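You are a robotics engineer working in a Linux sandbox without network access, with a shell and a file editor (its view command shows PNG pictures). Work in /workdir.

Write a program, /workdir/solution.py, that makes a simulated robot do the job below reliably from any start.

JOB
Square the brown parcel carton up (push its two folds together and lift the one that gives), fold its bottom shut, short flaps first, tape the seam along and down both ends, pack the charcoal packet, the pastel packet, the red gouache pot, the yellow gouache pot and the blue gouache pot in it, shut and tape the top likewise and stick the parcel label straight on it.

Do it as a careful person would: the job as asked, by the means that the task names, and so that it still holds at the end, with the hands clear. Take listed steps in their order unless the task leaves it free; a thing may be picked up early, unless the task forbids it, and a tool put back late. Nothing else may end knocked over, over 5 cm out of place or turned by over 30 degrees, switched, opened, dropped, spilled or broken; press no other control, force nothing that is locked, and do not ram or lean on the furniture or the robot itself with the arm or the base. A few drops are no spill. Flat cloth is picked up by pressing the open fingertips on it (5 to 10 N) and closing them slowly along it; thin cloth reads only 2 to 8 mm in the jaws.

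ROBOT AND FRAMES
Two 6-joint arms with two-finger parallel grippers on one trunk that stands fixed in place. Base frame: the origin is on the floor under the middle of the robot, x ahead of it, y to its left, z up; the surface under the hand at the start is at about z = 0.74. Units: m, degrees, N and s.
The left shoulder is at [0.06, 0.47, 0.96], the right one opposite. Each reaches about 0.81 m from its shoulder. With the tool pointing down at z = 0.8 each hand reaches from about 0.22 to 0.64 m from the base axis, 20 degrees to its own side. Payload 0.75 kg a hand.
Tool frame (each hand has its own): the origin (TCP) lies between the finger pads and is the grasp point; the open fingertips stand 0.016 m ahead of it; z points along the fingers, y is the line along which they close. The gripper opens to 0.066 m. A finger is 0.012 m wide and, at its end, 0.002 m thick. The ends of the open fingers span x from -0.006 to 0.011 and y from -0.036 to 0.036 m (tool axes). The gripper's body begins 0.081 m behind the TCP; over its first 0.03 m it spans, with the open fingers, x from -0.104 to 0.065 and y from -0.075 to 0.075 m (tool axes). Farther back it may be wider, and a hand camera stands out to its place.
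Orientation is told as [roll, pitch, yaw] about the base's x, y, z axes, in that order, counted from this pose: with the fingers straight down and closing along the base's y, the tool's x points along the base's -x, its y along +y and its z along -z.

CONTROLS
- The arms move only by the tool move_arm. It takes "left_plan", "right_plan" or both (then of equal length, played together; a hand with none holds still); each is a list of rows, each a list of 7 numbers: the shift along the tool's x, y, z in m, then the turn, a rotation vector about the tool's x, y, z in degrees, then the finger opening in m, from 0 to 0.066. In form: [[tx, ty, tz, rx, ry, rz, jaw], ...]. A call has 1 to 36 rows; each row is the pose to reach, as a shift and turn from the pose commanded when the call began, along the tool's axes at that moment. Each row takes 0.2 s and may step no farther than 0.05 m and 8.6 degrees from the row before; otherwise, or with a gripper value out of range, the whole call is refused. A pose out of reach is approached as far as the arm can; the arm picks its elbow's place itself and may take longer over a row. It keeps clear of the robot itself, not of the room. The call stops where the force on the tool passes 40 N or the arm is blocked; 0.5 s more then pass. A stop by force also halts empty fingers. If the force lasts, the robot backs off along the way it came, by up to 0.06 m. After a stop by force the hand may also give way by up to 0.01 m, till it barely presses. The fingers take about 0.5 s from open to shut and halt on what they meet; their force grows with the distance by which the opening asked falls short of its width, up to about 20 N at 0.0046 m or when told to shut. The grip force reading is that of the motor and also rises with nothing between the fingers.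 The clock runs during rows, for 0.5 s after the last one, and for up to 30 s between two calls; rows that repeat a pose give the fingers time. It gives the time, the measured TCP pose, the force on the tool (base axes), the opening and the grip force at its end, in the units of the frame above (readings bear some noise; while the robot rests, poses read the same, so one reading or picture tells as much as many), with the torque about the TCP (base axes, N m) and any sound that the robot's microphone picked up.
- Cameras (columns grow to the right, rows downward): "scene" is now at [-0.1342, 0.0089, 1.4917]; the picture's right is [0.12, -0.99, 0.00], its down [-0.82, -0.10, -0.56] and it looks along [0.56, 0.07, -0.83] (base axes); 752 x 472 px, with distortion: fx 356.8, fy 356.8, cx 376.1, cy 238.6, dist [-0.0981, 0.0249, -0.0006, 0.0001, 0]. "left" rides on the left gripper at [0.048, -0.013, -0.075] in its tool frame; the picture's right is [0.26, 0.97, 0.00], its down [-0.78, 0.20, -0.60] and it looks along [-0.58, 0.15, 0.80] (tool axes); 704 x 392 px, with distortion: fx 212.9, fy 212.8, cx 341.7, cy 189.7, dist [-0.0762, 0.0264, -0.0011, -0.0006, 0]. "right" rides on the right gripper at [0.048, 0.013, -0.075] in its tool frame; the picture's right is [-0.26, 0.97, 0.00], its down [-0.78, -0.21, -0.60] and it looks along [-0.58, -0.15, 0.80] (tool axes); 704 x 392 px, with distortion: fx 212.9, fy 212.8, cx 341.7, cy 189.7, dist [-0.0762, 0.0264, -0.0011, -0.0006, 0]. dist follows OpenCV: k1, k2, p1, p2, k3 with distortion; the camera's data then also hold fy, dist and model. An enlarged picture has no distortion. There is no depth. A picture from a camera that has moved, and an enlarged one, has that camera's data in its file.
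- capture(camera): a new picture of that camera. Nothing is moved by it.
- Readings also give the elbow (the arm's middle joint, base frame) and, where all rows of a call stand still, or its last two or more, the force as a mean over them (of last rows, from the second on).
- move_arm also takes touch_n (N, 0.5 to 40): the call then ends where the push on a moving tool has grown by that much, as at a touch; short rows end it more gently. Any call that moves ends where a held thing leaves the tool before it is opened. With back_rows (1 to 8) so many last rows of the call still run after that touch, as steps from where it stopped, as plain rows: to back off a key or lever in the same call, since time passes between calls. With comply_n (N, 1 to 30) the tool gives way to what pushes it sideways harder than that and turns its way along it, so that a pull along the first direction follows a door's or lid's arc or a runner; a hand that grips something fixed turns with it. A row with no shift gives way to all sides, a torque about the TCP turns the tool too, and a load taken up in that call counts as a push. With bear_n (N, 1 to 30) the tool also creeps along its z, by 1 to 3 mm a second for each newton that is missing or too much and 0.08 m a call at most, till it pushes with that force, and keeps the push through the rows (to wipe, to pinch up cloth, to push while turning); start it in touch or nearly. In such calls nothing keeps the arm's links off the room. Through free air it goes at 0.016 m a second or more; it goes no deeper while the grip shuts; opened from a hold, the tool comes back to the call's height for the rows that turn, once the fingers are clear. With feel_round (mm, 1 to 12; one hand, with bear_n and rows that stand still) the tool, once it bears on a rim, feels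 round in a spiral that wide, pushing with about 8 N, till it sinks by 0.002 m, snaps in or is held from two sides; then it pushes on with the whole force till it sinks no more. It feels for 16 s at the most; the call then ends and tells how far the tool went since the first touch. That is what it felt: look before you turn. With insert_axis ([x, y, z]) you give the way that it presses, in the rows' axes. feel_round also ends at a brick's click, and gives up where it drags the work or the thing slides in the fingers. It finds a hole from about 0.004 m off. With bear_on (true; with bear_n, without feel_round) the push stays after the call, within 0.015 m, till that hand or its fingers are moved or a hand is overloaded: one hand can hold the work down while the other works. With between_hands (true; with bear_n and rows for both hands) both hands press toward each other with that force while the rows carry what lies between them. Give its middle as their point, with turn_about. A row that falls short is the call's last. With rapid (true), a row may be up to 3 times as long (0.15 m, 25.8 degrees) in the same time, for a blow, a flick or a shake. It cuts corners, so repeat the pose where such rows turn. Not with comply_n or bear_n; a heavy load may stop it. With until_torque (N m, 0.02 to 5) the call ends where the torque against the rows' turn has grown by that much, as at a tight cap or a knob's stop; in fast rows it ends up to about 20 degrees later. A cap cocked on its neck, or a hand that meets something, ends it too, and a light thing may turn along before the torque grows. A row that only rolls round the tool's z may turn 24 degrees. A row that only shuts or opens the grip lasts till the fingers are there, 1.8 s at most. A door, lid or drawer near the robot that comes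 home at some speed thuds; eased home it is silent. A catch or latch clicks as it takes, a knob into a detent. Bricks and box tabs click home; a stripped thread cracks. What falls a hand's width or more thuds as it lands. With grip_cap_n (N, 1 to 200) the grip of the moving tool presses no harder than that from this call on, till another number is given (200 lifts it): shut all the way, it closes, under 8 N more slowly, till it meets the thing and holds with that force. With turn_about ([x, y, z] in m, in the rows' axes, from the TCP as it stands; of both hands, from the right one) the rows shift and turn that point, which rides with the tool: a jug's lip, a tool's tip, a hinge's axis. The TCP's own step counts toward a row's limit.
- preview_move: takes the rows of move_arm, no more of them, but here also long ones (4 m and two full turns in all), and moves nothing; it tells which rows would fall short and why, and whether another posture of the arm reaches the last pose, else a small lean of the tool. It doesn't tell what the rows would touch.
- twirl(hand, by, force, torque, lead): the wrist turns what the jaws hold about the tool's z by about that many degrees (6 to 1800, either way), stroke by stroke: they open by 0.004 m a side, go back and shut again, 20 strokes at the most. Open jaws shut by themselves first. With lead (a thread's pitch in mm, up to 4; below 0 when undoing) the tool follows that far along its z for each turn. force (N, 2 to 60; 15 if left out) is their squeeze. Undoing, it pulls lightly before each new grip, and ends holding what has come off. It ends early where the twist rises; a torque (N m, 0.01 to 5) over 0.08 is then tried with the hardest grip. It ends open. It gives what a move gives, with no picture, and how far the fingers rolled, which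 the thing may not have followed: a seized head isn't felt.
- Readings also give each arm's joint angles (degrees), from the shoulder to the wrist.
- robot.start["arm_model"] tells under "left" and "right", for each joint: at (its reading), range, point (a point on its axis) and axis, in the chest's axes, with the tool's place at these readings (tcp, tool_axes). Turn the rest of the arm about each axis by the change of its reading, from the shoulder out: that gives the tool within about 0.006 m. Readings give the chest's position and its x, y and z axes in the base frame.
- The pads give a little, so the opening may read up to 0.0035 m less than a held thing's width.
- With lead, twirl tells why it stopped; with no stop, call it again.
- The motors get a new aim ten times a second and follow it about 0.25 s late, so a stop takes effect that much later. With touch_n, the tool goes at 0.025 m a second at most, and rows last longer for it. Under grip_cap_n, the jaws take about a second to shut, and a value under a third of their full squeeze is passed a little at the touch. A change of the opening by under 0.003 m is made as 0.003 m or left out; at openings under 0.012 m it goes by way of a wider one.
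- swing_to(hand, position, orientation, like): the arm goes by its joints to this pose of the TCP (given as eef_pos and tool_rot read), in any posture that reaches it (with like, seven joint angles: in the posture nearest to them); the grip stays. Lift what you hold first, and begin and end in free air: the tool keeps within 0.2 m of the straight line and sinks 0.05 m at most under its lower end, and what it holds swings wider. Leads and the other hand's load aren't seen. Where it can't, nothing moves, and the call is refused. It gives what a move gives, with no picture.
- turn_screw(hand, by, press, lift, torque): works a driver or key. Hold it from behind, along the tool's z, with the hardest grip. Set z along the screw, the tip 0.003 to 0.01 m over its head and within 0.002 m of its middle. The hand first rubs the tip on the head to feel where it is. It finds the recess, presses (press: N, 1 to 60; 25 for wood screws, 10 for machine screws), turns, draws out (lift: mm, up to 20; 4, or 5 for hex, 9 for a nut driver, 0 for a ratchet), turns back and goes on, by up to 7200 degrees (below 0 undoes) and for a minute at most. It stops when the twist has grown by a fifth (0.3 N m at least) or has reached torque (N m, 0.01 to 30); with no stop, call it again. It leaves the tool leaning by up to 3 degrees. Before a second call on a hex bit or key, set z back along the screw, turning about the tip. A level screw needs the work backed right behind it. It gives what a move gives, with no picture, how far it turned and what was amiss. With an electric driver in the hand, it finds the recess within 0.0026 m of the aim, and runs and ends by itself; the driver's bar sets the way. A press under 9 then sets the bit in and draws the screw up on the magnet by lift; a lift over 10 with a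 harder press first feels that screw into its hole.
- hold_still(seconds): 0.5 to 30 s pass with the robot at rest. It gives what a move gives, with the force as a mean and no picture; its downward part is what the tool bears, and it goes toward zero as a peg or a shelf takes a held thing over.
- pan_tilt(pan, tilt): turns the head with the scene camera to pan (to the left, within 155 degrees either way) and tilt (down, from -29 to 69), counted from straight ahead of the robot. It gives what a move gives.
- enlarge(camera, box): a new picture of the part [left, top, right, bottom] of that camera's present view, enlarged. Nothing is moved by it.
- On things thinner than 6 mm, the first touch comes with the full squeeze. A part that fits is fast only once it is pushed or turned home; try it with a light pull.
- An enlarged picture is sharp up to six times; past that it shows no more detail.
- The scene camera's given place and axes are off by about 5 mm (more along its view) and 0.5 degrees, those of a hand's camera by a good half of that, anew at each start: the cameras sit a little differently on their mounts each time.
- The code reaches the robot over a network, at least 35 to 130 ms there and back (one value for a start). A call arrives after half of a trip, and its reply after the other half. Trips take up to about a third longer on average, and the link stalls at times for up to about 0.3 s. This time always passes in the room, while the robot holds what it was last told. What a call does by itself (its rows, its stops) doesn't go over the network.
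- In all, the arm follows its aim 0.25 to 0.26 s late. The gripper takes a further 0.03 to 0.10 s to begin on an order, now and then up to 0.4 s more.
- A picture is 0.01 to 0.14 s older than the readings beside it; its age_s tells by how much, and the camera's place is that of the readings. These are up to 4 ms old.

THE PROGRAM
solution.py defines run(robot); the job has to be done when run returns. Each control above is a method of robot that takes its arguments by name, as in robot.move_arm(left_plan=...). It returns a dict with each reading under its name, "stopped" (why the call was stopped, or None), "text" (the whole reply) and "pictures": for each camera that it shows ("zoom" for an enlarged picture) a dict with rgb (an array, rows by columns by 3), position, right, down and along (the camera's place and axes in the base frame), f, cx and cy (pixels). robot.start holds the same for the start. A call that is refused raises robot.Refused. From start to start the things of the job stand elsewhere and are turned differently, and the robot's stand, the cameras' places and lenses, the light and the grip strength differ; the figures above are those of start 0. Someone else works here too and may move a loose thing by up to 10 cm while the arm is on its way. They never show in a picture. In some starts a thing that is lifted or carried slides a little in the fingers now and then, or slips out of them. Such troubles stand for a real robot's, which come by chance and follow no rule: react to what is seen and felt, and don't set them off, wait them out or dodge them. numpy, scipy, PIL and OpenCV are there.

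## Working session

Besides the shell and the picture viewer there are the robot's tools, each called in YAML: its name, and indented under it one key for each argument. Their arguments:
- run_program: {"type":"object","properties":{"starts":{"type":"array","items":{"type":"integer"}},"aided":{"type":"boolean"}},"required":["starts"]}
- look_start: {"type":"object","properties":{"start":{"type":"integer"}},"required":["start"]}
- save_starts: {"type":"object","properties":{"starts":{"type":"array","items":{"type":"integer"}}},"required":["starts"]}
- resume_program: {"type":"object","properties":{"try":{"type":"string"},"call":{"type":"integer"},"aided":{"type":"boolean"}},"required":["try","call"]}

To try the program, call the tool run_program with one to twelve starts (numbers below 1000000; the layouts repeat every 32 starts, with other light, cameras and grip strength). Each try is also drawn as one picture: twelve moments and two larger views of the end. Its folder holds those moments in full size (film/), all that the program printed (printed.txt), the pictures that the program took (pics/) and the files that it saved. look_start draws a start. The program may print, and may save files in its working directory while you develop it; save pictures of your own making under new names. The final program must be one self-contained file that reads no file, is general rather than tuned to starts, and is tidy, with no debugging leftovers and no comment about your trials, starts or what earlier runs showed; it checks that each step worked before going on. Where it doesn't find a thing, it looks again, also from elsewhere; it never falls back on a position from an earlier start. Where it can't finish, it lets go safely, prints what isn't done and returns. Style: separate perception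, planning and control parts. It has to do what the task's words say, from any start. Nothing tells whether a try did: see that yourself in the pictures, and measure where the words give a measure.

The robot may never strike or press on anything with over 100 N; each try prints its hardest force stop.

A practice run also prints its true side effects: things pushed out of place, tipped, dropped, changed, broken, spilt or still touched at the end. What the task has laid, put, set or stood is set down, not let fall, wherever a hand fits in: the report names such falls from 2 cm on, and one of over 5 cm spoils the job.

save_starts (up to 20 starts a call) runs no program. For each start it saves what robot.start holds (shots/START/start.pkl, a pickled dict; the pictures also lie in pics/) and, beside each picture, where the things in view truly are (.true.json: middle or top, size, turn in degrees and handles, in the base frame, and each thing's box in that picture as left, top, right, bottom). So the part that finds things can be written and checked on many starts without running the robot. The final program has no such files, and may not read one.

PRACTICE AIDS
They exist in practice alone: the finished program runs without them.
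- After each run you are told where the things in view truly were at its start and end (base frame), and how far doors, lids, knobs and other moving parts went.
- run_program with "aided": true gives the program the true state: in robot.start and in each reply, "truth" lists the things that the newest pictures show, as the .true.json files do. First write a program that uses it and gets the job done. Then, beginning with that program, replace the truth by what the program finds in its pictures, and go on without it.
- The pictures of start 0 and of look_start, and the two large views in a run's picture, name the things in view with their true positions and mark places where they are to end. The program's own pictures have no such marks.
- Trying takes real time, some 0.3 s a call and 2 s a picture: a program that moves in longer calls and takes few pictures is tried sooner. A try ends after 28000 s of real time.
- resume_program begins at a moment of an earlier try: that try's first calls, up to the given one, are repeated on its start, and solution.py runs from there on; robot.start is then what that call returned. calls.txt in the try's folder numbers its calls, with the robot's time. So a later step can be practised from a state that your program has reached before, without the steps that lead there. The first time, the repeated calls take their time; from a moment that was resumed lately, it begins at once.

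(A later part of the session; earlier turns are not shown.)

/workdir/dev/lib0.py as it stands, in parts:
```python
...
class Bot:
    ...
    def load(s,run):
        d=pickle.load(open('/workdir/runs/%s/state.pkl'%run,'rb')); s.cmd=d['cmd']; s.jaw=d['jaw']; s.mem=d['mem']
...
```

```bash
cd /workdir; sed -n 300,530p dev/src/e_job.py; cat dev/exp.py dev/overlay.py dev/ed.py dev/out.sh
```

```text
    # Folding --------------------------------------------------------------------------

    def seal(self, folding_place, taping_place):
        """Folds the upper flaps shut and tapes them."""
        if max(self.carton.long) < 30:
            self.bring_carton(folding_place, 0.03, 12)
            self.fold_short_flaps()
        else:
            self.look_at_carton(*[replace(self.carton, long=(angle, angle)) for angle in (45, 90)])
        self.bring_carton(taping_place, 0.012, 5)
        self.gun = self.eyes.find(GUN, self.gun[:2, 3])
        self.fold_long_flaps()
        self.take_gun()
        self.tape()
        self.withdraw()

    def fold_short_flaps(self):
        """Bends the short flaps in well beyond level, for them to stay about level."""
        arms, carton = self.arms, self.carton.frame
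        inward = np.linspace(-20, SHORT_OVERBEND, 20)
        paths = both(on_short_flap, [raised(carton, 0.06)] + [carton] * 20, np.r_[inward[0], inward])
        self.go_to_carton({hand: PUSHING_JAW for hand in HANDS}, paths)
        arms.follow(paths, step=0.015)
        self.carton = replace(self.carton, short=(90, 90))
        show(arms, 'short'); angles('flap')
        arms.wait(10 + 10 * min(self.failures, 2))
        arms.follow(both(on_short_flap, [carton] * 6 + [raised(carton, 0.06)], np.r_[np.linspace(SHORT_OVERBEND, 60, 6), 60]))
        angles('flap')

    def spread_long_flaps(self):
        """Bends the long flaps outward, to make room for the hand."""
        self.bring_carton(PACKING_PLACE, 0.02, 8)
        arms, carton = self.arms, self.carton.frame
        outward = np.linspace(-22, 72, 12)
        paths = both(spreading, [raised(carton, 0.06)] + [carton] * 12, np.r_[outward[0], outward])
        self.go_to_carton({hand: 0.0 for hand in HANDS}, paths)
        arms.follow(paths, step=0.015)
        show(arms, 'spread'); angles('top')
        arms.follow(both(spreading, [carton] * 3 + [raised(carton, 0.07)], [50, 30, 15, 15]))
        self.carton = replace(self.carton, long=(-SPREAD, -SPREAD))
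        self.look_at_carton()
        angles('top')
        if max(self.carton.long) > -8:
            raise Trouble("a long flap still stands in the way")

    def fold_long_flaps(self):
        """Folds the long flaps shut, and leaves the left hand holding both down."""
        arms, carton = self.arms, self.carton.frame
        start = min(*self.carton.long, 0)
        inward = np.linspace(start - 10, 90, 14)
        paths = both(on_long_flap, [raised(carton, 0.08)] + [carton] * 15, np.r_[inward[0], inward[0], inward],
                     [0.3 * start / 1000 - 0.012] * 2 + [0.0] * 14)
        self.go_to_carton({LEFT: HOLDING_JAW, RIGHT: PUSHING_JAW}, paths)
        arms.follow(paths, step=0.015, tries=1)
        self.carton = replace(self.carton, long=(60, 60))
        arms.follow(both(on_long_flap, [carton], [90], [0.014]), step=0.005, hold=10)
        show(arms, 'long'); angles('flap')
        arms.follow({LEFT: [on_long_flap(LEFT, carton, 90, 0.008), astride_seam(carton, 0.008), astride_seam(carton, 0.016)]},
                    step=0.012)
        arms.busy.add(LEFT)
        arms.follow({RIGHT: raised(on_long_flap(RIGHT, carton, 90), 0.06)})
        arms.park(RIGHT)
        show(arms, 'astride'); angles('flap')
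        if arms.lag(LEFT)[2] > 0.028:
            raise Trouble("the long flaps do not shut")
        self.carton = replace(self.carton, long=(90, 90))
        seen = self.eyes.carton(self.carton)
        self.carton = seen or self.carton

    # Packing --------------------------------------------------------------------------

    def pack(self, good):
        """Takes one of the goods from the board, and sets it down in its slot."""
        self.bring_carton(PACKING_PLACE, 0.03, 14)
        arms, eyes, carton, grip = self.arms, self.eyes, self.carton.frame, goods_grip(good, self.failures > 0)
        others = [eyes.spot(other, *WORK_AREA[other]) for other in GOODS[GOODS.index(good) + 1:]]
        found = eyes.find(good, *WORK_AREA[good])
        if within(carton, found):
            return
        way_in = [frame @ grip for frame in into_slot(good, carton)]

        def way_down(frame):
            hold = goods_hold(good, frame, carton, [other for other in others if other is not None]) @ grip
            return [raised(hold, CLEAR_OF_FLAPS - frame[2, 3]), raised(hold, 0.05), hold]

        arms.grip({LEFT: JAW_OPEN})
        found = self.hover(good, found, lambda frame: {LEFT: way_down(frame) + way_down(frame)[:1] + way_in})
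        high, above, hold = way_down(found)
        arms.follow({LEFT: [high, above]}, hold=1)
        arms.take_up_lag(LEFT)
        arms.follow({LEFT: hold}, step=0.012)
        print(good.name, 'found', fr(found), 'true', tru(good.name))
        arms.grip({LEFT: 0.0}, GENTLE_GRIP)
        show(arms, 'grip', [LEFT])
        if not 0.034 < arms.width(LEFT) < 0.056:
            raise Trouble(f"the {good.name} is not in the jaws")
        try:
            arms.follow({LEFT: [high, *way_in[:3]]}, step=0.02, hold=1)
        except Slipped:
            raise
        except Trouble:
            arms.follow({LEFT: [way_in[0], high, hold]})
            raise
        arms.take_up_lag(LEFT)
        arms.follow({LEFT: raised(way_in[3], 0.003 + 0.012 * (self.failures > 0))}, step=0.008)
        arms.feel_down(LEFT, 0.008 + 0.012 * (self.failures > 0))
        show(arms, 'set', [LEFT]); inhand(self, good, grip)
        arms.grip({LEFT: arms.width(LEFT) + 0.009})
        arms.follow({LEFT: [raised(way_in[3], 0.03), way_in[1], way_in[0]]}, step=0.015)
        inhand(self, good, grip)

    # Taping ---------------------------------------------------------------------------

    def take_gun(self):
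        """Lifts the gun in a light grip, so that it swings down onto its rest, and then grips it hard."""
        arms, carton = self.arms, self.carton.frame
        later = way_to_seam(self.gun, carton) + [gun_on(carton, *waypoint) for stroke in STROKES for waypoint in stroke.coming]
        for _ in range(TRIES):
            self.grasp_gun(13, [lifting(self.gun)] + [frame @ gun_grip() for frame in later])
            self.hold_gun(gun_grip())
            try:
                arms.follow({RIGHT: lifting(self.gun)}, step=0.015, hold=3)
                arms.grip({RIGHT: 0.0}, FULL_GRIP)
                show(arms, 'lifted', [RIGHT], True)
                return self.move_gun(way_to_seam(self.gun, carton))
            except Slipped:
                self.let_go_of_gun()
        raise Trouble("the gun keeps slipping out of the jaws")

    def hold_gun(self, grip):
        self.grip = grip
        self.arms.busy.add(RIGHT)
        self.arms.load[RIGHT] = (GUN_MASS, place(invert(grip), GUN_WEIGHT_AT))

    def move_gun(self, frames, **options):
        try:
            self.arms.follow({RIGHT: [frame @ self.grip for frame in frames]}, **options)
        except Slipped:
            self.grip, self.arms.load[RIGHT] = None, NO_LOAD
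            raise

    def roll(self, waypoints, **options):
        self.move_gun([gun_on(self.carton.frame, *waypoint) for waypoint in waypoints], **options)

    def roller_lag(self):
        roller = place(invert(self.grip), ROLLER)
        return place(self.arms.measured(RIGHT), roller) - place(self.arms.wanted(RIGHT), roller)

    def stroke(self, stroke, shift):
        """Lays tape along one face, pressing till it is heard to come off the roll. False if it never is."""
        sounds, pressing = self.arms.sounds, np.array(stroke.pressing, float)
        normal = unit(self.carton.frame[:3, :3] @ (pressing[0] * -X if pressing[0] else Z))
        heard = sounds.count("rip")
        rolling = np.array(stroke.rolling)
        rolling[[0, -1], :2] += shift * np.outer([-1, 1], unit(rolling[-1, :2] - rolling[0, :2]))
        depth = -0.012
        self.roll([*stroke.coming, rolling[0] + depth * pressing], step=0.012)
        while depth < 0.045 and sounds.count("rip") == heard and self.roller_lag() @ normal < stroke.most_lag:
            depth += np.clip(0.4 * (0.7 * stroke.most_lag - self.roller_lag() @ normal), 0.003, 0.006)
            self.roll([rolling[0] + depth * pressing], step=0.005, hold=1)
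        lag = max(self.roller_lag() @ normal + 0.003, 0.65 * stroke.most_lag)
        for waypoint in rolling:
            depth += np.clip(lag - self.roller_lag() @ normal, 0.0, 0.003)
            self.roll([waypoint + depth * pressing], step=0.007, angle=3)
            laid = sounds.count("rip") > heard if waypoint[1] < 0.02 else laid
            if waypoint[1] < 0.02: last = waypoint + depth * pressing; rep = gunrep(self, last)
        print(rep, 'depth', mm(depth), 'rips', sounds.count('rip') - heard)
        self.roll(stroke.leaving, step=0.012)
        return laid

    def tape(self):
        """Tapes the seam that the left hand holds shut, and goes again over what has stayed bare."""
        arms, carton = self.arms, self.carton.frame
        strokes, astride = STROKES, True
        for shift in (0.0, 0.01, -0.008, 0.015):
            grip = self.eyes.held_gun()
            self.hold_gun(self.grip if grip is None else grip)
            silent = []
            for stroke in strokes:
                if stroke is ALONG_NEAR_HALF and astride:
                    if ALONG_FAR_HALF in silent:
                        silent += STROKES[2:]
                        break
                    arms.follow({LEFT: [astride_seam(carton, -0.02), beside_seam(carton, -0.02), beside_seam(carton, 0.016)]},
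                                step=0.015)
                    astride = False
                self.roll([(stroke.coming[0][0], 0.045, stroke.coming[0][2])])
                if not self.stroke(stroke, shift):
                    silent.append(stroke)
            self.roll([(0.0, 0.05, 90)] * (stroke is DOWN_NEAR_WALL) + [OVER_FAR_END])
            self.move_gun([beyond_carton(carton)])
            bare = self.eyes.bare_spots(carton, [spot for stroke in STROKES for spot in stroke.shows_at])
            strokes = [stroke for stroke in STROKES if stroke in silent or set(stroke.shows_at) & set(bare)]
            print('todo', [STROKES.index(s) for s in strokes])
            if not strokes:
                return
        raise Trouble("the tape does not take")

    def put_gun_down(self):
        """Stands the gun on its roller and lowers the handle, in a light grip that lets it swing back."""
        arms, beyond = self.arms, beyond_carton(self.carton.frame)
        touching_down, lying_flat = laying_down(self.gun, self.grip)
        high = shifted(touching_down @ invert(self.grip), [0.0, -0.03, 0.11])
        self.move_gun(off_carton(self.carton.frame, arms.wanted(RIGHT) @ invert(self.grip)) + [beyond] + swung(beyond, high))
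        arms.follow({RIGHT: [shifted(touching_down, [0.0, -0.01, 0.05]), raised(touching_down, 0.01)]})
        arms.follow({RIGHT: raised(touching_down, -0.004)}, step=0.005)
        arms.grip({RIGHT: 0.0}, 12)
        arms.load[RIGHT] = NO_LOAD
        arms.follow({RIGHT: lying_flat}, step=0.012)
        show(arms, 'flat', [RIGHT]); print(tru('red tape gun'))
        self.let_go_of_gun()
        arms.park(RIGHT)


def run(robot):
    job = Job(robot)
    steps = job.steps()
    for index, (name, step) in enumerate(steps):
        try:
            job.attempt(step)
        except Trouble as trouble:
            print(f"Stopped because {trouble}. Not done: {', '.join(name for name, _ in steps[index:])}.")
            return
    print("The parcel is packed, taped and labelled.")
FROM=None; TO=None
def main(robot):
    if FROM: J=restore(*FROM[:2]); first=FROM[2]
    else: J=DEV.job=Job(robot); first=0
    for i,(name,step) in list(enumerate(J.steps()))[first:TO]:
        J.attempt(step); snap('s%d'%(i+1))
        if i==0: cal(J)
def run(robot): dev_run(robot,main)
# ---- DEV OVERLAY ----
import sys,pickle,glob,copy,traceback,time,os
np.set_printoptions(precision=3,suppress=True,linewidth=200)
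mm=lambda v:np.round(np.asarray(v)*1e3).astype(int)
class DEV: n=0; log=[]; snaps={}; truth={}; shots=[]; job=None; dry=False
_call=Arms.call
def _dcall(s,name,**kw):
    r=_call(s,name,**kw); DEV.n+=1
    for t in r.get('truth',[]): DEV.truth[t['name'].replace('brown parcel ','')]=t
    DEV.now={t['name'].replace('brown parcel ',''):t for t in r.get('truth',[])}
    DEV.log.append((DEV.n,name,{k:v for k,v in kw.items() if 'plan' not in k},{k:v for k,v in r.items() if k not in('pictures','text')},{h:s.aim[h].wanted for h in HANDS}))
    if r.get('stopped'): print(f'  [{DEV.n}] STOP',r['stopped'][:70])
    if r.get('heard') and 'rip' not in r['heard'] and 'snap' not in r['heard']: print(f'  [{DEV.n}] heard',r['heard'])
    return r
Arms.call=_dcall
def show(arms,tag,hs=HANDS,q=False):
    print(f'[{DEV.n}] {tag}',' | '.join(f"{h[0]} p{mm(arms.measured(h)[:3,3])} e{mm(arms.lag(h))} w{arms.width(h)*1e3:.0f}"+(f" q{arms.joints(h).round().astype(int)}" if q else "") for h in hs))
def angles(*keys):
    print('   T',' '.join(sorted('%s=%d'%(''.join(w[0] for w in n.split()[1:3]),t['now']) for n,t in DEV.now.items() if 'now' in t and (not keys or any(k in n for k in keys)))))
def keep(tag,pic,arms,**extra):
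    DEV.shots.append(dict(tag=tag,n=DEV.n,pic={**pic,'rgb':cv2.imencode('.png',pic['rgb'])[1]},truth=copy.deepcopy(DEV.truth),now=copy.deepcopy(DEV.now),tool={h:arms.measured(h) for h in HANDS},width={h:arms.width(h) for h in HANDS},**extra))
import io
class _P(pickle.Pickler):
    def persistent_id(s,o):
        if o is DEV.robot: return '@robot'
        if isinstance(o,Thing): return '#'+o.name
        if isinstance(o,type) and globals().get(o.__name__) is o and o.__module__==__name__: return o.__name__
class _U(pickle.Unpickler):
    def persistent_load(s,k): return DEV.robot if k=='@robot' else [t for t in GOODS+(GUN,LABEL,FLAT_CARTON) if t.name==k[1:]][0] if k[0]=='#' else globals()[k]
def _dumps(o):
    import copyreg
    def red(x): return (object.__new__,(type(x),),x.__dict__)
    f=io.BytesIO(); p=_P(f); p.dispatch_table={c:red for c in globals().values() if isinstance(c,type) and c.__module__==__name__ and not issubclass(c,Exception)}; p.dump(o); return f.getvalue()
def snap(name):
    j=DEV.job; j.arms.reading={k:v for k,v in j.arms.reading.items() if k!='pictures'}
    DEV.snaps[name]=(DEV.n,_dumps((j,DEV.truth))); print(f'== {name} @{DEV.n} t={j.arms.reading.get("t")}')
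def restore(run,name,start='*'):
    C=[]
    for f in sorted(glob.glob('/workdir/runs/%03d_start%s/snap.pkl'%(run,start))):
        S=pickle.load(open(f,'rb'))
        if name not in S: continue
        j,t=_U(io.BytesIO(S[name][1])).load(); r=j.arms.reading; r0=DEV.robot.start
        C.append((sum(np.abs(np.subtract(r[h+'_joint angles'],r0[h+'_joint angles'])).sum() for h in HANDS)+abs(r['t']-r0['t']),len(C),S,j,t,f))
    d,_,DEV.snaps,DEV.job,DEV.truth,f=min(C); DEV.n=DEV.snaps[name][0]; DEV.now=dict(DEV.truth); print('restored',f[14:-9],name,round(d,1)); return DEV.job
def truebox():
    T=DEV.now
    try:
        W={k:np.array(T['carton %s wall'%k]['centre']) for k in('left','right') if 'carton %s wall'%k in T}
        if len(W)==2:
            c=(W['left']+W['right'])/2; u=W['right']-W['left']; return '%s y%.0f'%(mm(c),np.degrees(np.arctan2(u[1],u[0])))
        t=T['carton inside']; return 'in %s y%s'%(mm(t['top']),t['yaw'])
    except KeyError: return None
_look=Eyes.look
def _dlook(s,point,radius,*a,**k):
    c=s.arms.call
    def cc(name,**kw):
        r=c(name,**kw)
        if 'zoom' in r.get('pictures',{}): keep(sys._getframe(3).f_code.co_name,r['pictures']['zoom'],s.arms,mount=s.calibration.mount,hue=s.table_hue,q={h:s.arms.joints(h) for h in HANDS})
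        return r
    s.arms.call=cc
    try: return _look(s,point,radius,*a,**k)
    finally: del s.arms.call
Eyes.look=_dlook
def truegun(like):
    t=DEV.now.get('red tape gun')
    if DEV.dry or not t: return None
    c=np.array(t['centre']); R=Rotation.align_vectors([np.array(t['handles'][0])-c,like[:3,1]],[[-.094,-.0165,0],Y],weights=[np.inf,1])[0].as_matrix()
    return pose(c-GUN_Z*R[:,2],R)
def rollererr(G):
    T=truegun(G); return None if T is None else mm(place(invert(G),place(T,ROLLER))-ROLLER)
def trueframe(like):
    T=DEV.now; t=T.get('carton inside')
    if not t: return like
    return level(*t['top'][:2],like[2,3],yaw_of(like)+wrap(t['yaw']-yaw_of(like),180))
def gunrep(J,w):
    if DEV.dry: return
    C=trueframe(J.carton.frame); T=truegun(J.arms.measured(RIGHT)@invert(J.grip)); L=invert(C)@T if T is not None else np.eye(4); r=DEV.log[-1][3]
    return ' '.join(map(str,(DEV.n,*mm(w[:2]),int(w[2]),'>',*mm(place(L,ROLLER)-LID*Z),round(np.degrees(np.arctan2(-L[2,0],L[0,0]))),'e',*mm(J.roller_lag()@C[:3,:3])[::2],'b',*mm(C[:2,3]),round(yaw_of(C)))))
def cal(J): c=J.eyes.calibration; print('cal',len(c.sightings),len(c.touches)//3,mm(c.mount[:3,3]),turn_vector(c.mount[:3,:3]).round(1),c.offset[LEFT].round(1),c.offset[RIGHT].round(1))
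def tru(name):
    t=DEV.truth.get(name); return t and '%s %s y%s t%s'%(name,mm(t.get('centre',t.get('top'))),t.get('yaw'),t.get('tilt'))
def fr(F): return 'None' if F is None else '%s y%.0f'%(mm(F[:3,3]),yaw_of(F))
def dev_run(robot,main):
    sys.stdout=open('out.txt','w',buffering=1); DEV.dry=getattr(robot,'dry',False) is True; DEV.robot=robot
    try: main(robot)
    except Exception: print(' < '.join('%s:%d'%(f.name,f.lineno) for f in traceback.extract_tb(sys.exc_info()[2])[::-1][:7]),'\nERROR',repr(sys.exc_info()[1])[:300])
    finally:
        pickle.dump(DEV.log,open('log.pkl','wb')); pickle.dump(DEV.snaps,open('snap.pkl','wb')); pickle.dump(DEV.shots,open('shots.pkl','wb'))
def farwall(J):
    C=J.carton.frame; T=C@pose([.17,-.02,LID+.03],level_jaws(-X,88)); J.arms.travel(RIGHT,[raised(T,.04),T]); J.arms.follow({RIGHT:T})
    keep('farwall',J.arms.call('capture',camera='right')['pictures']['right'],J.arms); J.arms.follow({RIGHT:raised(T,.04)}); J.park([RIGHT])
def inhand(J,good,grip):
    t=DEV.now.get(good.name)
    if DEV.dry or not t: return
    C=trueframe(J.carton.frame); W=J.arms.measured(LEFT)@invert(grip)
    print('    in box',mm(place(invert(C),t['centre'])+[0,0,LID-good.size[2]/2]),'y',round(wrap(t['yaw']-yaw_of(C)-90,180)),'t',t.get('tilt'),'| told',mm(place(invert(J.carton.frame),W[:3,3])+LID*Z),'box',mm(C[:2,3]),round(yaw_of(C)))
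def holdrep(arms):
    T=DEV.now
    try:
        c=np.array(T['carton left wall']['centre']); z=unit(c-T['carton left top flap']['centre']); p=place(arms.measured(LEFT),FINGERTIP)-c
        return 'hold z %d rest %d wallz %d F %d %d'%(p@z*1e3,np.linalg.norm(p-z*(p@z))*1e3,c[2]*1e3,arms.force(LEFT)[1],arms.force(RIGHT)[1])
    except KeyError: return '-'
D='/workdir/dev/src/'; A,B,C,P,J=[D+n for n in('a_base.py','b_control.py','c_view.py','d_plan.py','e_job.py')]
def sub(f,a,b,n=1):
    s=open(f).read(); assert s.count(a)>=1,(f,a); open(f,'w').write(s.replace(a,b) if n==0 else s.replace(a,b,n))
def between(f,a,b,new):
    s=open(f).read(); i=s.index(a); j=s.index(b,i) if b else len(s); open(f,'w').write(s[:i]+new+s[j:])
def add(f,new): open(f,'a').write(new)
#!/bin/bash
# out.sh [regex]: out.txt of every start of the newest run
cd /workdir; N=${N:-$(ls runs | grep -E '^[0-9]' | sort -n | tail -1 | cut -c1-3)}
for d in runs/${N}_*; do echo "#### $d"; grep -E "${1:-.}" $d/out.txt | cut -c1-${W:-170} | tail -${T:-60}; done
```

```bash
cd /workdir; cat dev/src/c_view.py
```

```text
# ======================================================================================
# Perception: pictures and shapes in them
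# ======================================================================================

def ramp(values, low, high):
    """-1 below the low value, 1 above the high one."""
    return np.clip((values - low) / (high - low) * 2 - 1, -1, 1)


def all_of(*scores):
    return np.minimum.reduce(scores)


class View:
    """An undistorted picture. Its hues count from that of the table, which takes out the colour cast."""

    def __init__(self, picture, mount=np.eye(4), table_hue=(0.0, 0.0)):
        axes = np.column_stack([picture["right"], picture["down"], picture["along"]])
        self.told = pose(picture["position"], axes)
        self.camera = self.told @ mount
        self.focal, self.centre = picture["f"], np.array([picture["cx"], picture["cy"]])
        self.rgb = cv2.GaussianBlur(picture["rgb"].astype(np.float32), (0, 0), 0.8)
        logs = np.log(self.rgb + 4)
        self.light = logs.mean(axis=2)
        self.red = logs[..., 0] - logs[..., 1] - np.float32(table_hue[0])
        self.yellow = logs[..., 1] - logs[..., 2] - np.float32(table_hue[1])
        self.seen = np.ones(self.light.shape, bool)

    def hide(self, solids):
        """Sets aside what these dark solids may cover."""
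        coloured = (np.maximum.reduce([brown(self), red(self), orange(self)]) > 0.5) | (
            (table_green(self) > 0.5) & (self.light > table_light(self) - 0.3))
        self.seen &= (self.mask(solids) == 0) | coloured

    def only_seen(self, evidence):
        return (evidence * self.seen).astype(np.float32)

    def project(self, points):
        local = place(invert(self.camera), points)
        return self.centre + self.focal * local[..., :2] / local[..., 2:]

    def on_level(self, pixels, height):
        """Where the rays through pixels meet a level plane."""
        flat = (np.asarray(pixels, float) - self.centre) / self.focal
        rays = np.concatenate([flat, np.ones_like(flat[..., :1])], axis=-1) @ self.camera[:3, :3].T
        return self.camera[:3, 3] + rays * (height - self.camera[2, 3]) / rays[..., 2:]

    def scale(self, point):
        """Pixels per metre at a point."""
        return self.focal / place(invert(self.camera), point)[2]

    def mask(self, solids):
        """The pixels covered by convex solids, each given by its corners."""
        mask = np.zeros(self.light.shape, np.uint8)
        for corners in solids:
            pixels = np.clip(self.project(corners), -4000, 4000)
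            cv2.fillConvexPoly(mask, cv2.convexHull(np.round(pixels * 16).astype(np.int32)), 1, cv2.LINE_8, 4)
        return mask

    def sample(self, image, points):
        pixels = self.project(points)
        return map_coordinates(image, [pixels[..., 1], pixels[..., 0]], order=1, cval=0.0)


def grey(view):
    return all_of(ramp(-view.yellow, 0.04, 0.12), ramp(-np.abs(view.red - 0.08), -0.26, -0.16),
                  ramp(view.yellow, -0.55, -0.42))


def table_green(view):
    return all_of(ramp(-view.red, -0.14, -0.04), ramp(view.red, -0.26, -0.16), ramp(view.yellow, -0.26, -0.16))


def brown(view):
    return all_of(ramp(view.red, 0.11, 0.21), ramp(view.yellow - view.red, -0.48, -0.36),
                  ramp(-view.yellow, -0.46, -0.36), ramp(view.yellow, -0.12, -0.02))


def red(view):
    return all_of(ramp(view.red - view.yellow, 0.36, 0.52), ramp(view.red, 0.3, 0.4))


def orange(view):
    return all_of(ramp(view.red + view.yellow, 0.75, 0.95), ramp(view.yellow, 0.2, 0.3))


def yellow(view):
    return all_of(ramp(view.yellow, 0.2, 0.3), ramp(view.yellow - view.red, -0.06, 0.06))


def blue(view):
    return ramp(-view.yellow, 0.36, 0.5)


def green(view):
    return all_of(ramp(0.5 * np.maximum(view.yellow, 0) - view.red, 0.14, 0.26), ramp(-view.red, -0.06, 0.02))


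def table_light(view):
    bare = (table_green(view) > 0) & view.seen
    return float(np.median(view.light[bare] if bare.sum() > 500 else view.light))


def black(view):
    """Dark or neutral, as a black thing with a white label is."""
    dark = all_of(ramp(table_light(view) - view.light, 0.6, 1.0), ramp(-np.hypot(view.red, view.yellow), -0.42, -0.3))
    return np.maximum(grey(view), dark)


def white(view):
    """Bright paper, with the print on it filled in."""
    light = cv2.morphologyEx(view.light, cv2.MORPH_CLOSE, np.ones((9, 9), np.uint8))
    return all_of(ramp(light - table_light(view), 0.05, 0.45), ramp(-cv2.medianBlur(view.yellow, 5), -0.02, 0.06))


def among_goods(colour):
    """Evidence for a coloured thing. Wood speaks against it, the table and other colours a little, print not at all."""
    def evidence(view):
        others = np.maximum.reduce([other(view) for other in (red, yellow, blue, green, table_green)])
        against = np.maximum(np.minimum(brown(view), -grey(view)), 0.4 * np.minimum(others, -grey(view)))
        own = colour(view)
        return np.where(own > 0, own, -np.maximum(against, 0))

    return evidence


def taken_in(view, evidence, solids):
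    return cv2.sumElems(cv2.multiply(evidence, view.mask(solids), dtype=cv2.CV_32F))[0]


def refine(view, evidence, solids_at, start, steps):
    """The parameters for which a model's outline takes in the most evidence."""
    def cost(change):
        return -taken_in(view, evidence, solids_at(start + change * steps))

    start, steps = np.asarray(start, float), np.asarray(steps, float)
    change = np.zeros(len(start))
    for size in (1.0, 0.4):
        simplex = change + size * np.vstack([np.zeros(len(start)), np.eye(len(start))])
        change = minimize(cost, change, method="Nelder-Mead",
                          options={"initial_simplex": simplex, "xatol": 0.03, "fatol": np.inf}).x
    return start + change * steps


def agreement(view, evidence, solids):
    """The share of a model that is in view, and the shares of that part which speak for and against it."""
    mask = view.mask(solids) > 0
    area = max(cv2.contourArea(cv2.convexHull(view.project(corners).astype(np.float32))) for corners in solids)
    shown = evidence[mask & view.seen]
    count = max(len(shown), 1)
    return count / max(mask.sum(), area, 1), (shown > 0.2).sum() / count, (shown < -0.2).sum() / count


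def search(view, evidence, solids, height, centre, reach, yaws, cell=0.004):
    """The x, y and yaw at which the plan of the solids best matches the evidence on a level plane."""
    half = int(max(np.linalg.norm(corners[:, :2], axis=1).max() for corners in solids) / cell) + 4
    count = int(reach / cell)
    steps = np.arange(-count - half, count + half + 1) * cell
    grid = np.stack(np.broadcast_arrays(centre[0] + steps, centre[1] + steps[:, None], height), axis=-1)
    plan = np.where(np.abs(grid[..., 1]) < TABLE_HALF_WIDTH, view.sample(evidence, grid), -0.5).astype(np.float32)
    found = []
    for yaw in yaws:
        inside = np.zeros((2 * half + 1,) * 2, np.float32)
        for corners in solids:
            cells = np.round((corners @ turn(Z, yaw).T)[:, :2] / cell + half).astype(np.int32)
            cv2.fillConvexPoly(inside, cv2.convexHull(cells), 1)
        ring = cv2.dilate(inside, np.ones((7, 7), np.uint8)) - inside
        scores = cv2.matchTemplate(plan, inside - 0.5 * ring, cv2.TM_CCORR)
        _, best, _, (column, row) = cv2.minMaxLoc(scores)
        found.append((best, centre[0] + (column - count) * cell, centre[1] + (row - count) * cell, yaw))
    return np.array(max(found)[1:])


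@dataclass(frozen=True, eq=False)
class Thing:
    """Something that lies on a level surface: its convex solids, with the origin at its foot."""
    name: str
    solids: tuple
    colour: object
    foot: float
    yaws: range

    @property
    def size(self):
        return np.ptp(np.vstack(self.solids), axis=0)

    def at(self, frame):
        return [place(frame, corners) for corners in self.solids]


def packet(name, length, height, colour):
    return Thing(name, (block((-length / 2, length / 2), (-0.0225, 0.0225), (0, height)),), colour, BOARD_Z,
                 range(-90, 90, 6))


def pot(name, colour):
    return Thing(name, (drum(0, 0, 0.021, (0, 0.036)), drum(0, 0, 0.019, (0.036, 0.052))), among_goods(colour), BOARD_Z,
                 range(1))


def wedge(half_length, half_width):
    """A part of the flat carton, which stands a little off the table toward its right fold."""
    across = (-half_width, half_width)
    return np.vstack([block((-half_length,), across, (0.0, 0.008)), block((half_length,), across, (0.006, 0.014)),
                      block((WIDTH - FLAT_HALF,), across, (0.0, 0.014))])


GOODS = (packet("charcoal packet", 0.14, 0.024, black), packet("pastel packet", 0.085, 0.022, among_goods(green)),
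         pot("red gouache pot", red), pot("yellow gouache pot", yellow), pot("blue gouache pot", blue))
FLAT_CARTON = Thing("carton", (wedge(FLAT_HALF + 0.002, WALL / 2), wedge(FLAT_HALF - 0.003, WALL / 2 + FLAP)),
                    brown, TABLE_Z, range(-180, 0, 4))
GUN = Thing("tape gun", (block((-0.153, -0.033), (-0.0255, -0.0055), (0.014, 0.044)), drum(0.036, 0.0085, 0.037, (0.054,))),
            red, TABLE_Z, range(-180, 180, 5))
LABEL = Thing("label", (block((-LABEL_LENGTH / 2, LABEL_LENGTH / 2), (-LABEL_WIDTH / 2, LABEL_WIDTH / 2), (0,)),),
              white, TABLE_Z + LABEL_Z, range(-90, 90, 5))


GUN_COLOURED = (GUN.solids[0], drum(*GUN_ROLL[:2], ROLL_RADIUS, (0.006, 0.054)),
                np.vstack([drum(*GUN_ROLLER[:2], ROLLER_RADIUS + 0.001, (0.006, 0.054)), block((0.075,), (0.045,), (0.006, 0.054))]))


def gun_grip(hang=GUN_HANG, along=0.0):
    """The hand's pose in the gun's frame, with the gun swung down in the jaws."""
    return pose(GUN_HOLD + [along, 0.0, GUN_Z - 0.004], turn(Y, -hang) @ rolled(DOWN, 180))


def rim_share(view, score, solids):
    """The share of the pixels just outside a model that have a positive score."""
    mask = view.mask(solids)
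    rim = (cv2.dilate(mask, np.ones((15, 15), np.uint8)) > cv2.dilate(mask, np.ones((5, 5), np.uint8))) & view.seen
    return (score[rim] > 0.2).sum() / max(rim.sum(), 1)


def locate(view, thing, near, reach):
    """The frame of a thing near a place, or None if the picture does not show it."""
    evidence = view.only_seen(thing.colour(view))
    top = thing.foot + np.vstack(thing.solids)[:, 2].max()
    found = search(view, evidence, thing.solids, top - 0.3 * thing.size[2], near, reach, thing.yaws)
    for foot in (thing.foot, TABLE_Z):
        found = refine(view, evidence, lambda guess: thing.at(level(*guess[:2], foot, guess[2])),
                       found, [0.006, 0.006, 4.0 * (len(thing.yaws) > 1)])
        frame = level(*found[:2], foot, found[2])
        if foot != BOARD_Z or rim_share(view, table_green(view), thing.at(frame)) < 0.8:
            break
    shown, for_it, against_it = agreement(view, evidence, thing.at(frame))
    stands_out = rim_share(view, evidence, thing.at(frame)) < 0.55
    return frame if stands_out and shown > 0.45 and for_it > 0.42 and against_it < 0.25 else None


def fit_carton(view, evidence, model, start, bends):
    """The model that best fits a carton that may have been moved; its parameters are x, y, yaw and some angles."""
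    changes = block(np.linspace(-0.09, 0.09, 7), np.linspace(-0.09, 0.09, 7), (-15, 0, 15))
    found = max(start + np.pad(changes, ((0, 0), (0, len(bends)))),
                key=lambda guess: taken_in(view, evidence, model(guess).solids()))
    for steps in ([0.02, 0.02, 8, *np.multiply(bends, 0.3)], [0.006, 0.006, 2, *bends]):
        found = refine(view, evidence, lambda guess: model(guess).solids(), found, steps)
    return model(found)


@dataclass(frozen=True)
class Tube:
    """The carton lying on a long wall, with its walls at an angle to each other and its far flaps shut or straight."""
    x: float
    y: float
    yaw: float
    angle: float
    shut: bool = False

    @classmethod
    def of(cls, flat, angle):
        """The flat carton, opened to an angle."""
        return cls(*place(flat, (cos_sin(angle)[0] - 1) * WIDTH / 2 * X)[:2], yaw_of(flat), angle)

    @property
    def frame(self):
        height = TABLE_Z + CARD + cos_sin(self.angle)[1] * WIDTH / 2
        return pose([self.x, self.y, height], turn(Z, self.yaw) @ turn(X, 90))

    @property
    def flat(self):
        """The frame that it has when it is pressed flat."""
        return level(self.x, self.y, TABLE_Z, self.yaw) @ pose((1 - cos_sin(self.angle)[0]) * WIDTH / 2 * X)

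    def solids(self):
        cos, sin = cos_sin(self.angle)
        corners = block((-END + 0.001, END - 0.001), (-1, 1), (-LID if self.shut else -WALL / 2 - FLAP, WALL / 2 + FLAP))
        corners[:, :2] = corners[:, :1] * [1, 0] + corners[:, 1:2] * [cos * WIDTH / 2, sin * WIDTH / 2 + CARD]
        return [place(self.frame, corners)]

    def fitted(self, view, evidence):
        return fit_carton(view, evidence, lambda guess: Tube(*guess, self.shut), [self.x, self.y, self.yaw, self.angle],
                          [0 if self.shut else 8])


@dataclass(frozen=True)
class Carton:
    """The standing carton, and by how much its upper flaps are folded in."""
    frame: np.ndarray
    short: tuple = (0.0, 0.0)
    long: tuple = (0.0, 0.0)

    def solids(self):
        solids = [block((-END, END), (-SIDE, SIDE), (TABLE_Z - self.frame[2, 3], LONG_HINGE))]
        for angles, axis, reach, half, height in ((self.short, X, END, SIDE - 0.006, SHORT_HINGE),
                                                  (self.long, Y, SIDE, END - 0.004, LONG_HINGE)):
            for side, angle in zip((-1, 1), angles):
                cos, sin = cos_sin(angle)
                axes = np.column_stack([cos * Z - sin * side * axis, np.cross(Z, axis), sin * Z + cos * side * axis])
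                hinge = side * (reach - CARD / 2) * axis + height * Z
                solids.append(place(pose(hinge, axes), block((0, FLAP), (-half, half), (-CARD / 2, CARD / 2))))
        return [place(self.frame, corners) for corners in solids]

    def fitted(self, view, evidence):
        def carton(guess):
            return Carton(level(*guess[:2], self.frame[2, 3], guess[2]), self.short, tuple(guess[3:]))

        return fit_carton(view, evidence, carton, [*self.frame[:2, 3], yaw_of(self.frame), *self.long],
                          [6 * (angle < 80) for angle in self.long])


class Room:
    """How far places on the table are from anything that is not bare table."""
    CELL, CORNER = 0.004, np.array([0.15, -0.6])

    def __init__(self, view, leaving):
        rows, columns = np.indices((160, 300))
        grid = np.dstack([self.CORNER + self.CELL * np.dstack([rows, columns]), np.full(rows.shape, TABLE_Z)])
        gone = cv2.dilate(view.mask(leaving), np.ones((13, 13), np.uint8)) > 0
        taken = view.sample(((table_green(view) < 0) & view.seen & ~gone).astype(float), grid) > 0.5
        taken = cv2.morphologyEx(taken.astype(np.uint8), cv2.MORPH_OPEN, np.ones((3, 3), np.uint8))
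        self.distance = self.CELL * (cv2.distanceTransform(1 - taken, cv2.DIST_L2, 5)
                                     - cv2.distanceTransform(taken, cv2.DIST_L2, 5))

    def around(self, points):
        """The least distance of the points; below zero where they are in something."""
        cells = (points[:, :2] - self.CORNER) / self.CELL
        return map_coordinates(self.distance, cells.T, order=1, mode="nearest").min()


# ======================================================================================
# Perception: the robot itself
# ======================================================================================

DECK = block((0.0, 0.19), (-0.7, 0.7), (0.835,))
HAND_SOLIDS = (block((-0.035, 0.035), (-0.08, 0.08), (-0.19, -0.078)),
               block((-0.108, 0.0), (-0.04, 0.04), (-0.14, -0.078)),
               block((0.0, 0.075), (-0.035, 0.035), (-0.13, -0.06)))
SURVEY_POSTURES = np.array([[37, 41, 75, 25, 69, -149], [53, 34, 61, 61, 83, -159], [33, 34, 112, 94, 92, -144],
                            [58, 40, 67, 47, 68, -79], [31, 33, 90, 65, 61, -9], [52, 36, 83, 86, 26, 45],
                            [40, 19, 115, 78, 39, 58], [48, 24, 77, 21, 83, 19]], float)
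MOUNT_SPREAD = np.array([0.0035, 0.0035, 0.006, 0.4, 0.4, 0.4])
OFFSET_SPREAD = np.array([1.0, 0.8, 0.8, 2.5, 2.5, 2.0])


def finger(side, width, length=0.02, margin=0.0):
    """Corners of the end of a finger, in the tool frame."""
    def section(back):
        half, thickness = 0.0052 + 0.24 * back + margin, min(0.0015 + 0.5 * back, 0.028) + margin
        return block((-half, half), side * (width / 2 + np.array([0.0003 - margin, thickness])), (margin - back,))

    return np.vstack([section(0.0), section(min(length, 0.05)), section(length)]) + FINGERTIP


def robot_solids(hand, joints, width):
    tool, points, _ = chain(hand, joints)
    solids = [place(tool, corners) for corners in HAND_SOLIDS]
    solids += [place(tool, finger(side, width, 0.095, 0.003)) for side in (-1, 1)]
    ends = [points[0], points[2], points[4], backed(tool, 0.15)[:3, 3]]
    cube = block(*[(-0.035, 0.035)] * 3)
    return solids + [np.vstack([first + cube, second + cube]) for first, second in zip(ends, ends[1:])]


def find_fingertips(view, tool, width):
    """Pairs of a point in the tool frame and its pixel, for each fingertip that stands out."""
    darkest, ground = np.percentile(view.rgb[..., 1], [5, 75])
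    dark = np.maximum(ramp((ground - view.rgb[..., 1]) / (ground - darkest + 1), 0.3, 0.7),
                      ramp(-view.yellow, 0.06, 0.2)).astype(np.float32)
    reach, play, rim = (np.array([0.035, 0.004, 0.004]) * view.scale(tool[:3, 3])).astype(int)
    masks = [view.mask([place(tool, finger(side, width))]) for side in (-1, 1)]
    both = masks[0] | masks[1]
    left, top, wide, high = cv2.boundingRect(cv2.dilate(both, np.ones((2 * rim + 1,) * 2, np.uint8)))
    window = np.pad(dark, reach)[top:top + high + 2 * reach, left:left + wide + 2 * reach]
    rows, columns = np.indices(dark.shape)
    scores = []
    for side, mask in zip((-1, 1), masks):
        end, root = view.project(place(tool, FINGERTIP + [[0, side * width / 2, 0], [0, side * width / 2, -0.018]]))
        ahead = (columns - root[0]) * (end - root)[0] + (rows - root[1]) * (end - root)[1] > 0
        ring = cv2.dilate(mask, cv2.getStructuringElement(cv2.MORPH_ELLIPSE, (2 * rim + 1,) * 2)) > both
        template = ((mask.astype(np.float32) - ring) * ahead)[top:top + high, left:left + wide]
        scores.append(cv2.matchTemplate(window, template / (np.abs(template).sum() + 1), cv2.TM_CCORR))
    column, row = cv2.minMaxLoc((scores[0] + scores[1])[play:-play, play:-play])[3]
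    found = []
    for side, score in zip((-1, 1), scores):
        _, best, _, spot = cv2.minMaxLoc(score[row:row + 2 * play + 1, column:column + 2 * play + 1])
        point = FINGERTIP + [0, side * width / 2, -0.004]
        if best > 0.6:
            found.append((point, view.project(place(tool, point)) + np.add(spot, (column, row)) - reach))
    return found


class Calibration:
    """Finds the scene camera's mounting error and the errors of the joint readings from the fingertips."""

    def __init__(self):
        self.sightings, self.touches = [], []
        self.mount, self.offset = self._unpack(np.zeros(18))

    @staticmethod
    def _unpack(values):
        shift, tilt = np.split(values[:6] * MOUNT_SPREAD, 2)
        return (pose(shift, Rotation.from_rotvec(tilt, degrees=True).as_matrix()),
                dict(zip(HANDS, values[6:].reshape(2, 6) * OFFSET_SPREAD)))

    def _misfits(self, values):
        mount, offset = self._unpack(values)
        misfits = []
        for hand, told, point, camera, slope in self.sightings:
            spot = place(invert(camera @ mount) @ corrected(hand, *told, offset[hand]), point)
            misfits += list(spot[:2] - slope * spot[2])
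        for hand, told, corners, height in self.touches:
            misfits.append(place(corrected(hand, *told, offset[hand]), corners)[:, 2].min() - height)
        return np.r_[np.array(misfits) / 0.0008, values]

    def solve(self):
        """Returns the typical misfit that is left."""
        result = least_squares(self._misfits, np.zeros(18), loss="soft_l1")
        self.mount, self.offset = self._unpack(result.x)
        return 0.0008 * np.median(np.abs(result.fun[:-18]))


# ======================================================================================
# Perception: looking
# ======================================================================================

HEAD_TILT = 56


class Eyes:
    """Takes the pictures, and finds things in them."""

    def __init__(self, arms):
        self.arms = arms
        self.calibration = Calibration()
        self.table_hue = (0.0, 0.0)
        self.lens = None

    def turn_head(self, pan):
        self.arms.call("pan_tilt", pan=pan, tilt=HEAD_TILT)
        self.lens = self.arms.call("capture", camera="scene")["pictures"]["scene"]

    def look(self, point, radius):
        """An enlarged picture that shows at least so much on every side of a point."""
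        whole = View(self.lens)
        flat = (whole.project(point) - whole.centre) / whole.focal
        pixel = whole.centre + whole.focal * flat * (1 + self.lens.get("dist", [0])[0] * min(flat @ flat, 1.5))
        size = np.array(whole.light.shape[::-1])
        half = size * min(radius * whole.scale(point) / size[1], 0.5)
        pixel = np.clip(pixel, half, size - half)
        reply = self.arms.call("enlarge", camera="scene", box=np.r_[pixel - half, pixel + half].astype(int).tolist())
        view = View(reply["pictures"]["zoom"], self.calibration.mount, self.table_hue)
        view.hide([DECK] + [corners for hand in HANDS
                            for corners in robot_solids(hand, self.arms.joints(hand), self.arms.width(hand))])
        return view

    def learn_table_hue(self):
        self.table_hue = (0.0, 0.0)
        view = self.look(np.array([0.65, 0.15, TABLE_Z]), 0.25)
        spots = block(np.linspace(0.55, 0.85, 30), np.linspace(-0.05, 0.4, 30), (TABLE_Z,))
        self.table_hue = tuple(np.median(view.sample(hue, spots)) for hue in (view.red, view.yellow))

    def sight_fingertips(self, hand):
        tool = self.arms.measured(hand)
        view = self.look(tool[:3, 3], 0.08)
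        found = find_fingertips(view, tool, self.arms.width(hand))
        self.calibration.sightings += [(hand, self.arms.told(hand), point, view.told, (pixel - view.centre) / view.focal)
                                       for point, pixel in found]
        return len(found)

    def update_calibration(self):
        misfit = self.calibration.solve()
        for hand in HANDS:
            self.arms.set_offset(hand, self.calibration.offset[hand])
        return misfit

    def spot(self, thing, near, reach):
        """One look for a thing within a distance of a place."""
        centre = np.array([near[0], near[1], thing.foot])
        return locate(self.look(centre, reach + 0.55 * thing.size.max()), thing, near, reach)

    def insist(self, name, attempt):
        """What an attempt to see something gives. Failing a first look it looks wider, then from other places."""
        found = attempt(0.0)
        if found is None:
            for hand in self.arms.free_hands():
                self.arms.park(hand)
            found = attempt(0.1)
        for pan in (25, -25):
            if found is None:
                self.turn_head(pan)
                found = attempt(0.2)
                self.turn_head(0)
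        if found is None:
            raise Trouble(f"the {name} is not to be seen")
        return found

    def find(self, thing, near, reach=0.11):
        return self.insist(thing.name, lambda wider: self.spot(thing, near, reach + wider))

    def room(self, leaving):
        """The free room on the table once the given solids have left it."""
        return Room(self.look(np.array([0.42, 0.0, TABLE_Z]), 0.33), leaving)

    def carton(self, *expected, wider=0.0):
        """The carton as it is seen, in the likeliest of the given states, or None if none fits about there."""
        view = self.look(expected[0].frame[:3, 3], 0.3 + wider / 2)
        evidence = view.only_seen(brown(view))
        found = max((state.fitted(view, evidence) for state in expected),
                    key=lambda state: taken_in(view, evidence, state.solids()))
        shown, for_it, _ = agreement(view, evidence, found.solids())
        print('   seen', type(found).__name__, mm(found.frame[:2, 3]), round(yaw_of(found.frame)), np.round(getattr(found, 'angle', None) or found.long), round(shown, 2), round(for_it, 2), '| true', truebox())
        return found if shown > 0.3 and for_it > 0.7 else None

    def find_carton(self, *expected):
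        return self.insist("carton", lambda wider: self.carton(*expected, wider=wider))

    def held_gun(self):
        """The right hand's pose in the frame of the gun that it holds, or None if it is not seen there."""
        tool = self.arms.measured(RIGHT)
        view = self.look(place(tool @ invert(gun_grip()), GUN_ROLL + 0.02 * X), 0.17)
        evidence = view.only_seen(np.maximum(red(view), orange(view)))

        def solids(guess):
            return [place(tool @ invert(gun_grip(*guess)), corners) for corners in GUN_COLOURED]

        found = refine(view, evidence, solids, [GUN_HANG, 0.0], [5, 0.008])
        shown, for_it, _ = agreement(view, evidence, solids(found))
        print('   gun', found[0].round(), mm(found[1]), round(shown, 2), round(for_it, 2), 'roller err', rollererr(tool @ invert(gun_grip(*found))))
        plausible = abs(found[0] - GUN_HANG) < 16 and abs(found[1]) < 0.03
        return gun_grip(*found) if plausible and shown > 0.5 and for_it > 0.4 else None

    def bare_spots(self, carton, spots):
        """Those of the places on the seam's line that are in view and look like the card beside them."""
        view = self.look(place(carton, LID * Z), 0.17)
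        patch = block((-0.003, 0, 0.003), (-0.008, 0, 0.008), (0,))

        def colour(spot):
            points = place(carton, spot + patch)
            seen = view.sample(view.seen.astype(np.float32), points).min() > 0.5
            return np.median([view.sample(hue, points) for hue in (view.red, view.yellow)], axis=1) if seen else None

        bare = []
        for spot in spots:
            on, *beside = (colour(np.add(spot, across * Y)) for across in (0.0, -0.046, 0.046))
            contrasts = [np.linalg.norm(on - card) for card in beside if card is not None and on is not None]
            print('%.2f' % min(contrasts, default=9), end=' ')
            if min(contrasts, default=np.inf) < 0.05:
                bare.append(spot)
        print()
        return bare
```

```bash
cd /workdir; cat > /tmp/q.py <<'E'
import pickle,glob,numpy as np
np.set_printoptions(precision=3,suppress=True,linewidth=200)
for s in (0,1,2,6,7):
    L=pickle.load(open(f'runs/059_start{s}/log.pkl','rb'))
    for n,name,kw,r,w in L:
        for k in r:
            if 'out of reach' in k: print(s,n,name,k[:5],str(r[k])[:330])
E
python3 /tmp/q.py | head -30; cat dev/lh.py dev/lg.py
```

```text
0 309 move_arm left  row 1 (row 1: the arm can't take that pose from this posture; short by 0.0 m and 4.0 degrees)
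1 215 move_arm left  row 1 (row 1: the arm can't take that pose from this posture; short by 0.0 m and 3.0 degrees)
6 375 move_arm left  row 1 (row 1: the arm can't take that pose from this posture; short by 0.0 m and 3.0 degrees)
6 698 move_arm left  row 5 (row 5: the arm would meet the robot's body; short by 0.01 m and 0.0 degrees)
6 711 move_arm left  row 4 (row 4: the arm would meet the robot's body; short by 0.005 m and 0.0 degrees)
"""lh.py run start from to hand [names]: hand lag + truth per call"""
import sys,pickle,numpy as np
sys.path.insert(0,'/workdir/dev'); from ds import *
r,s,a,b=map(int,sys.argv[1:5]); h=sys.argv[5]; keys=sys.argv[6:]
d='/workdir/runs/%03d_start%d/'%(r,s); S=shots(r,None,s); 
prev=None; rows=pickle.load(open(d+'log.pkl','rb'))
import re
o=[l for l in open(d+'out.txt') if l.startswith('cal')]
off=np.zeros(6)
if o: off=np.array([float(x) for x in re.findall(r'\[([^\]]*)\]',o[0])[2+(h=='right')].split()])
for i,(n,name,kw,rp,w) in enumerate(rows):
    if a<=n<=b and h+'_eef_pos' in rp and name!='enlarge':
        T={t['name'].replace('brown parcel ',''):t for t in rp.get('truth',[])}
        f=lambda t:'%s%s'%(mm(t.get('centre',t.get('top'))),' '.join('%s%s'%(k[0],round(t[k])) for k in('yaw','tilt','now') if k in t))
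        M=corrected(h,pose(rp[h+'_eef_pos'],Rotation.from_euler('xyz',rp[h+'_tool_rot'],degrees=True).as_matrix()@DOWN),np.delete(rp[h+'_joint angles'],2),off)
        W=rows[min(i+1,len(rows)-1)][4][h]
        print(n,mm(M[:3,3]),'e',mm(M[:3,3]-W[:3,3]),'w%d'%(rp[h+'_grip_width']*1e3),' | '.join(f(T[k]) if k in T else '-' for k in keys),rp.get('heard') or '')
"""lg.py run start from to [names]: truth per call"""
import sys,pickle,numpy as np
r,s,a,b=map(int,sys.argv[1:5]); keys=sys.argv[5:] or ['carton']
for n,name,kw,rp,w in pickle.load(open('/workdir/runs/%03d_start%d/log.pkl'%(r,s),'rb')):
    if a<=n<=b:
        T={t['name'].replace('brown parcel ',''):t for t in rp.get('truth',[])}
        f=lambda t:'%s%s'%((np.array(t.get('centre',t.get('top')))*1e3).round().astype(int),' '.join('%s%s'%(k[0],t[k]) for k in('yaw','tilt','now') if k in t))
        print(n,name[:4],' | '.join(f(T[k]) if k in T else '-' for k in keys),*[(np.array(rp[h+'_eef_pos'])*1e3).round().astype(int) for h in('left','right') if h+'_eef_pos' in rp],rp.get('heard') or '')
```

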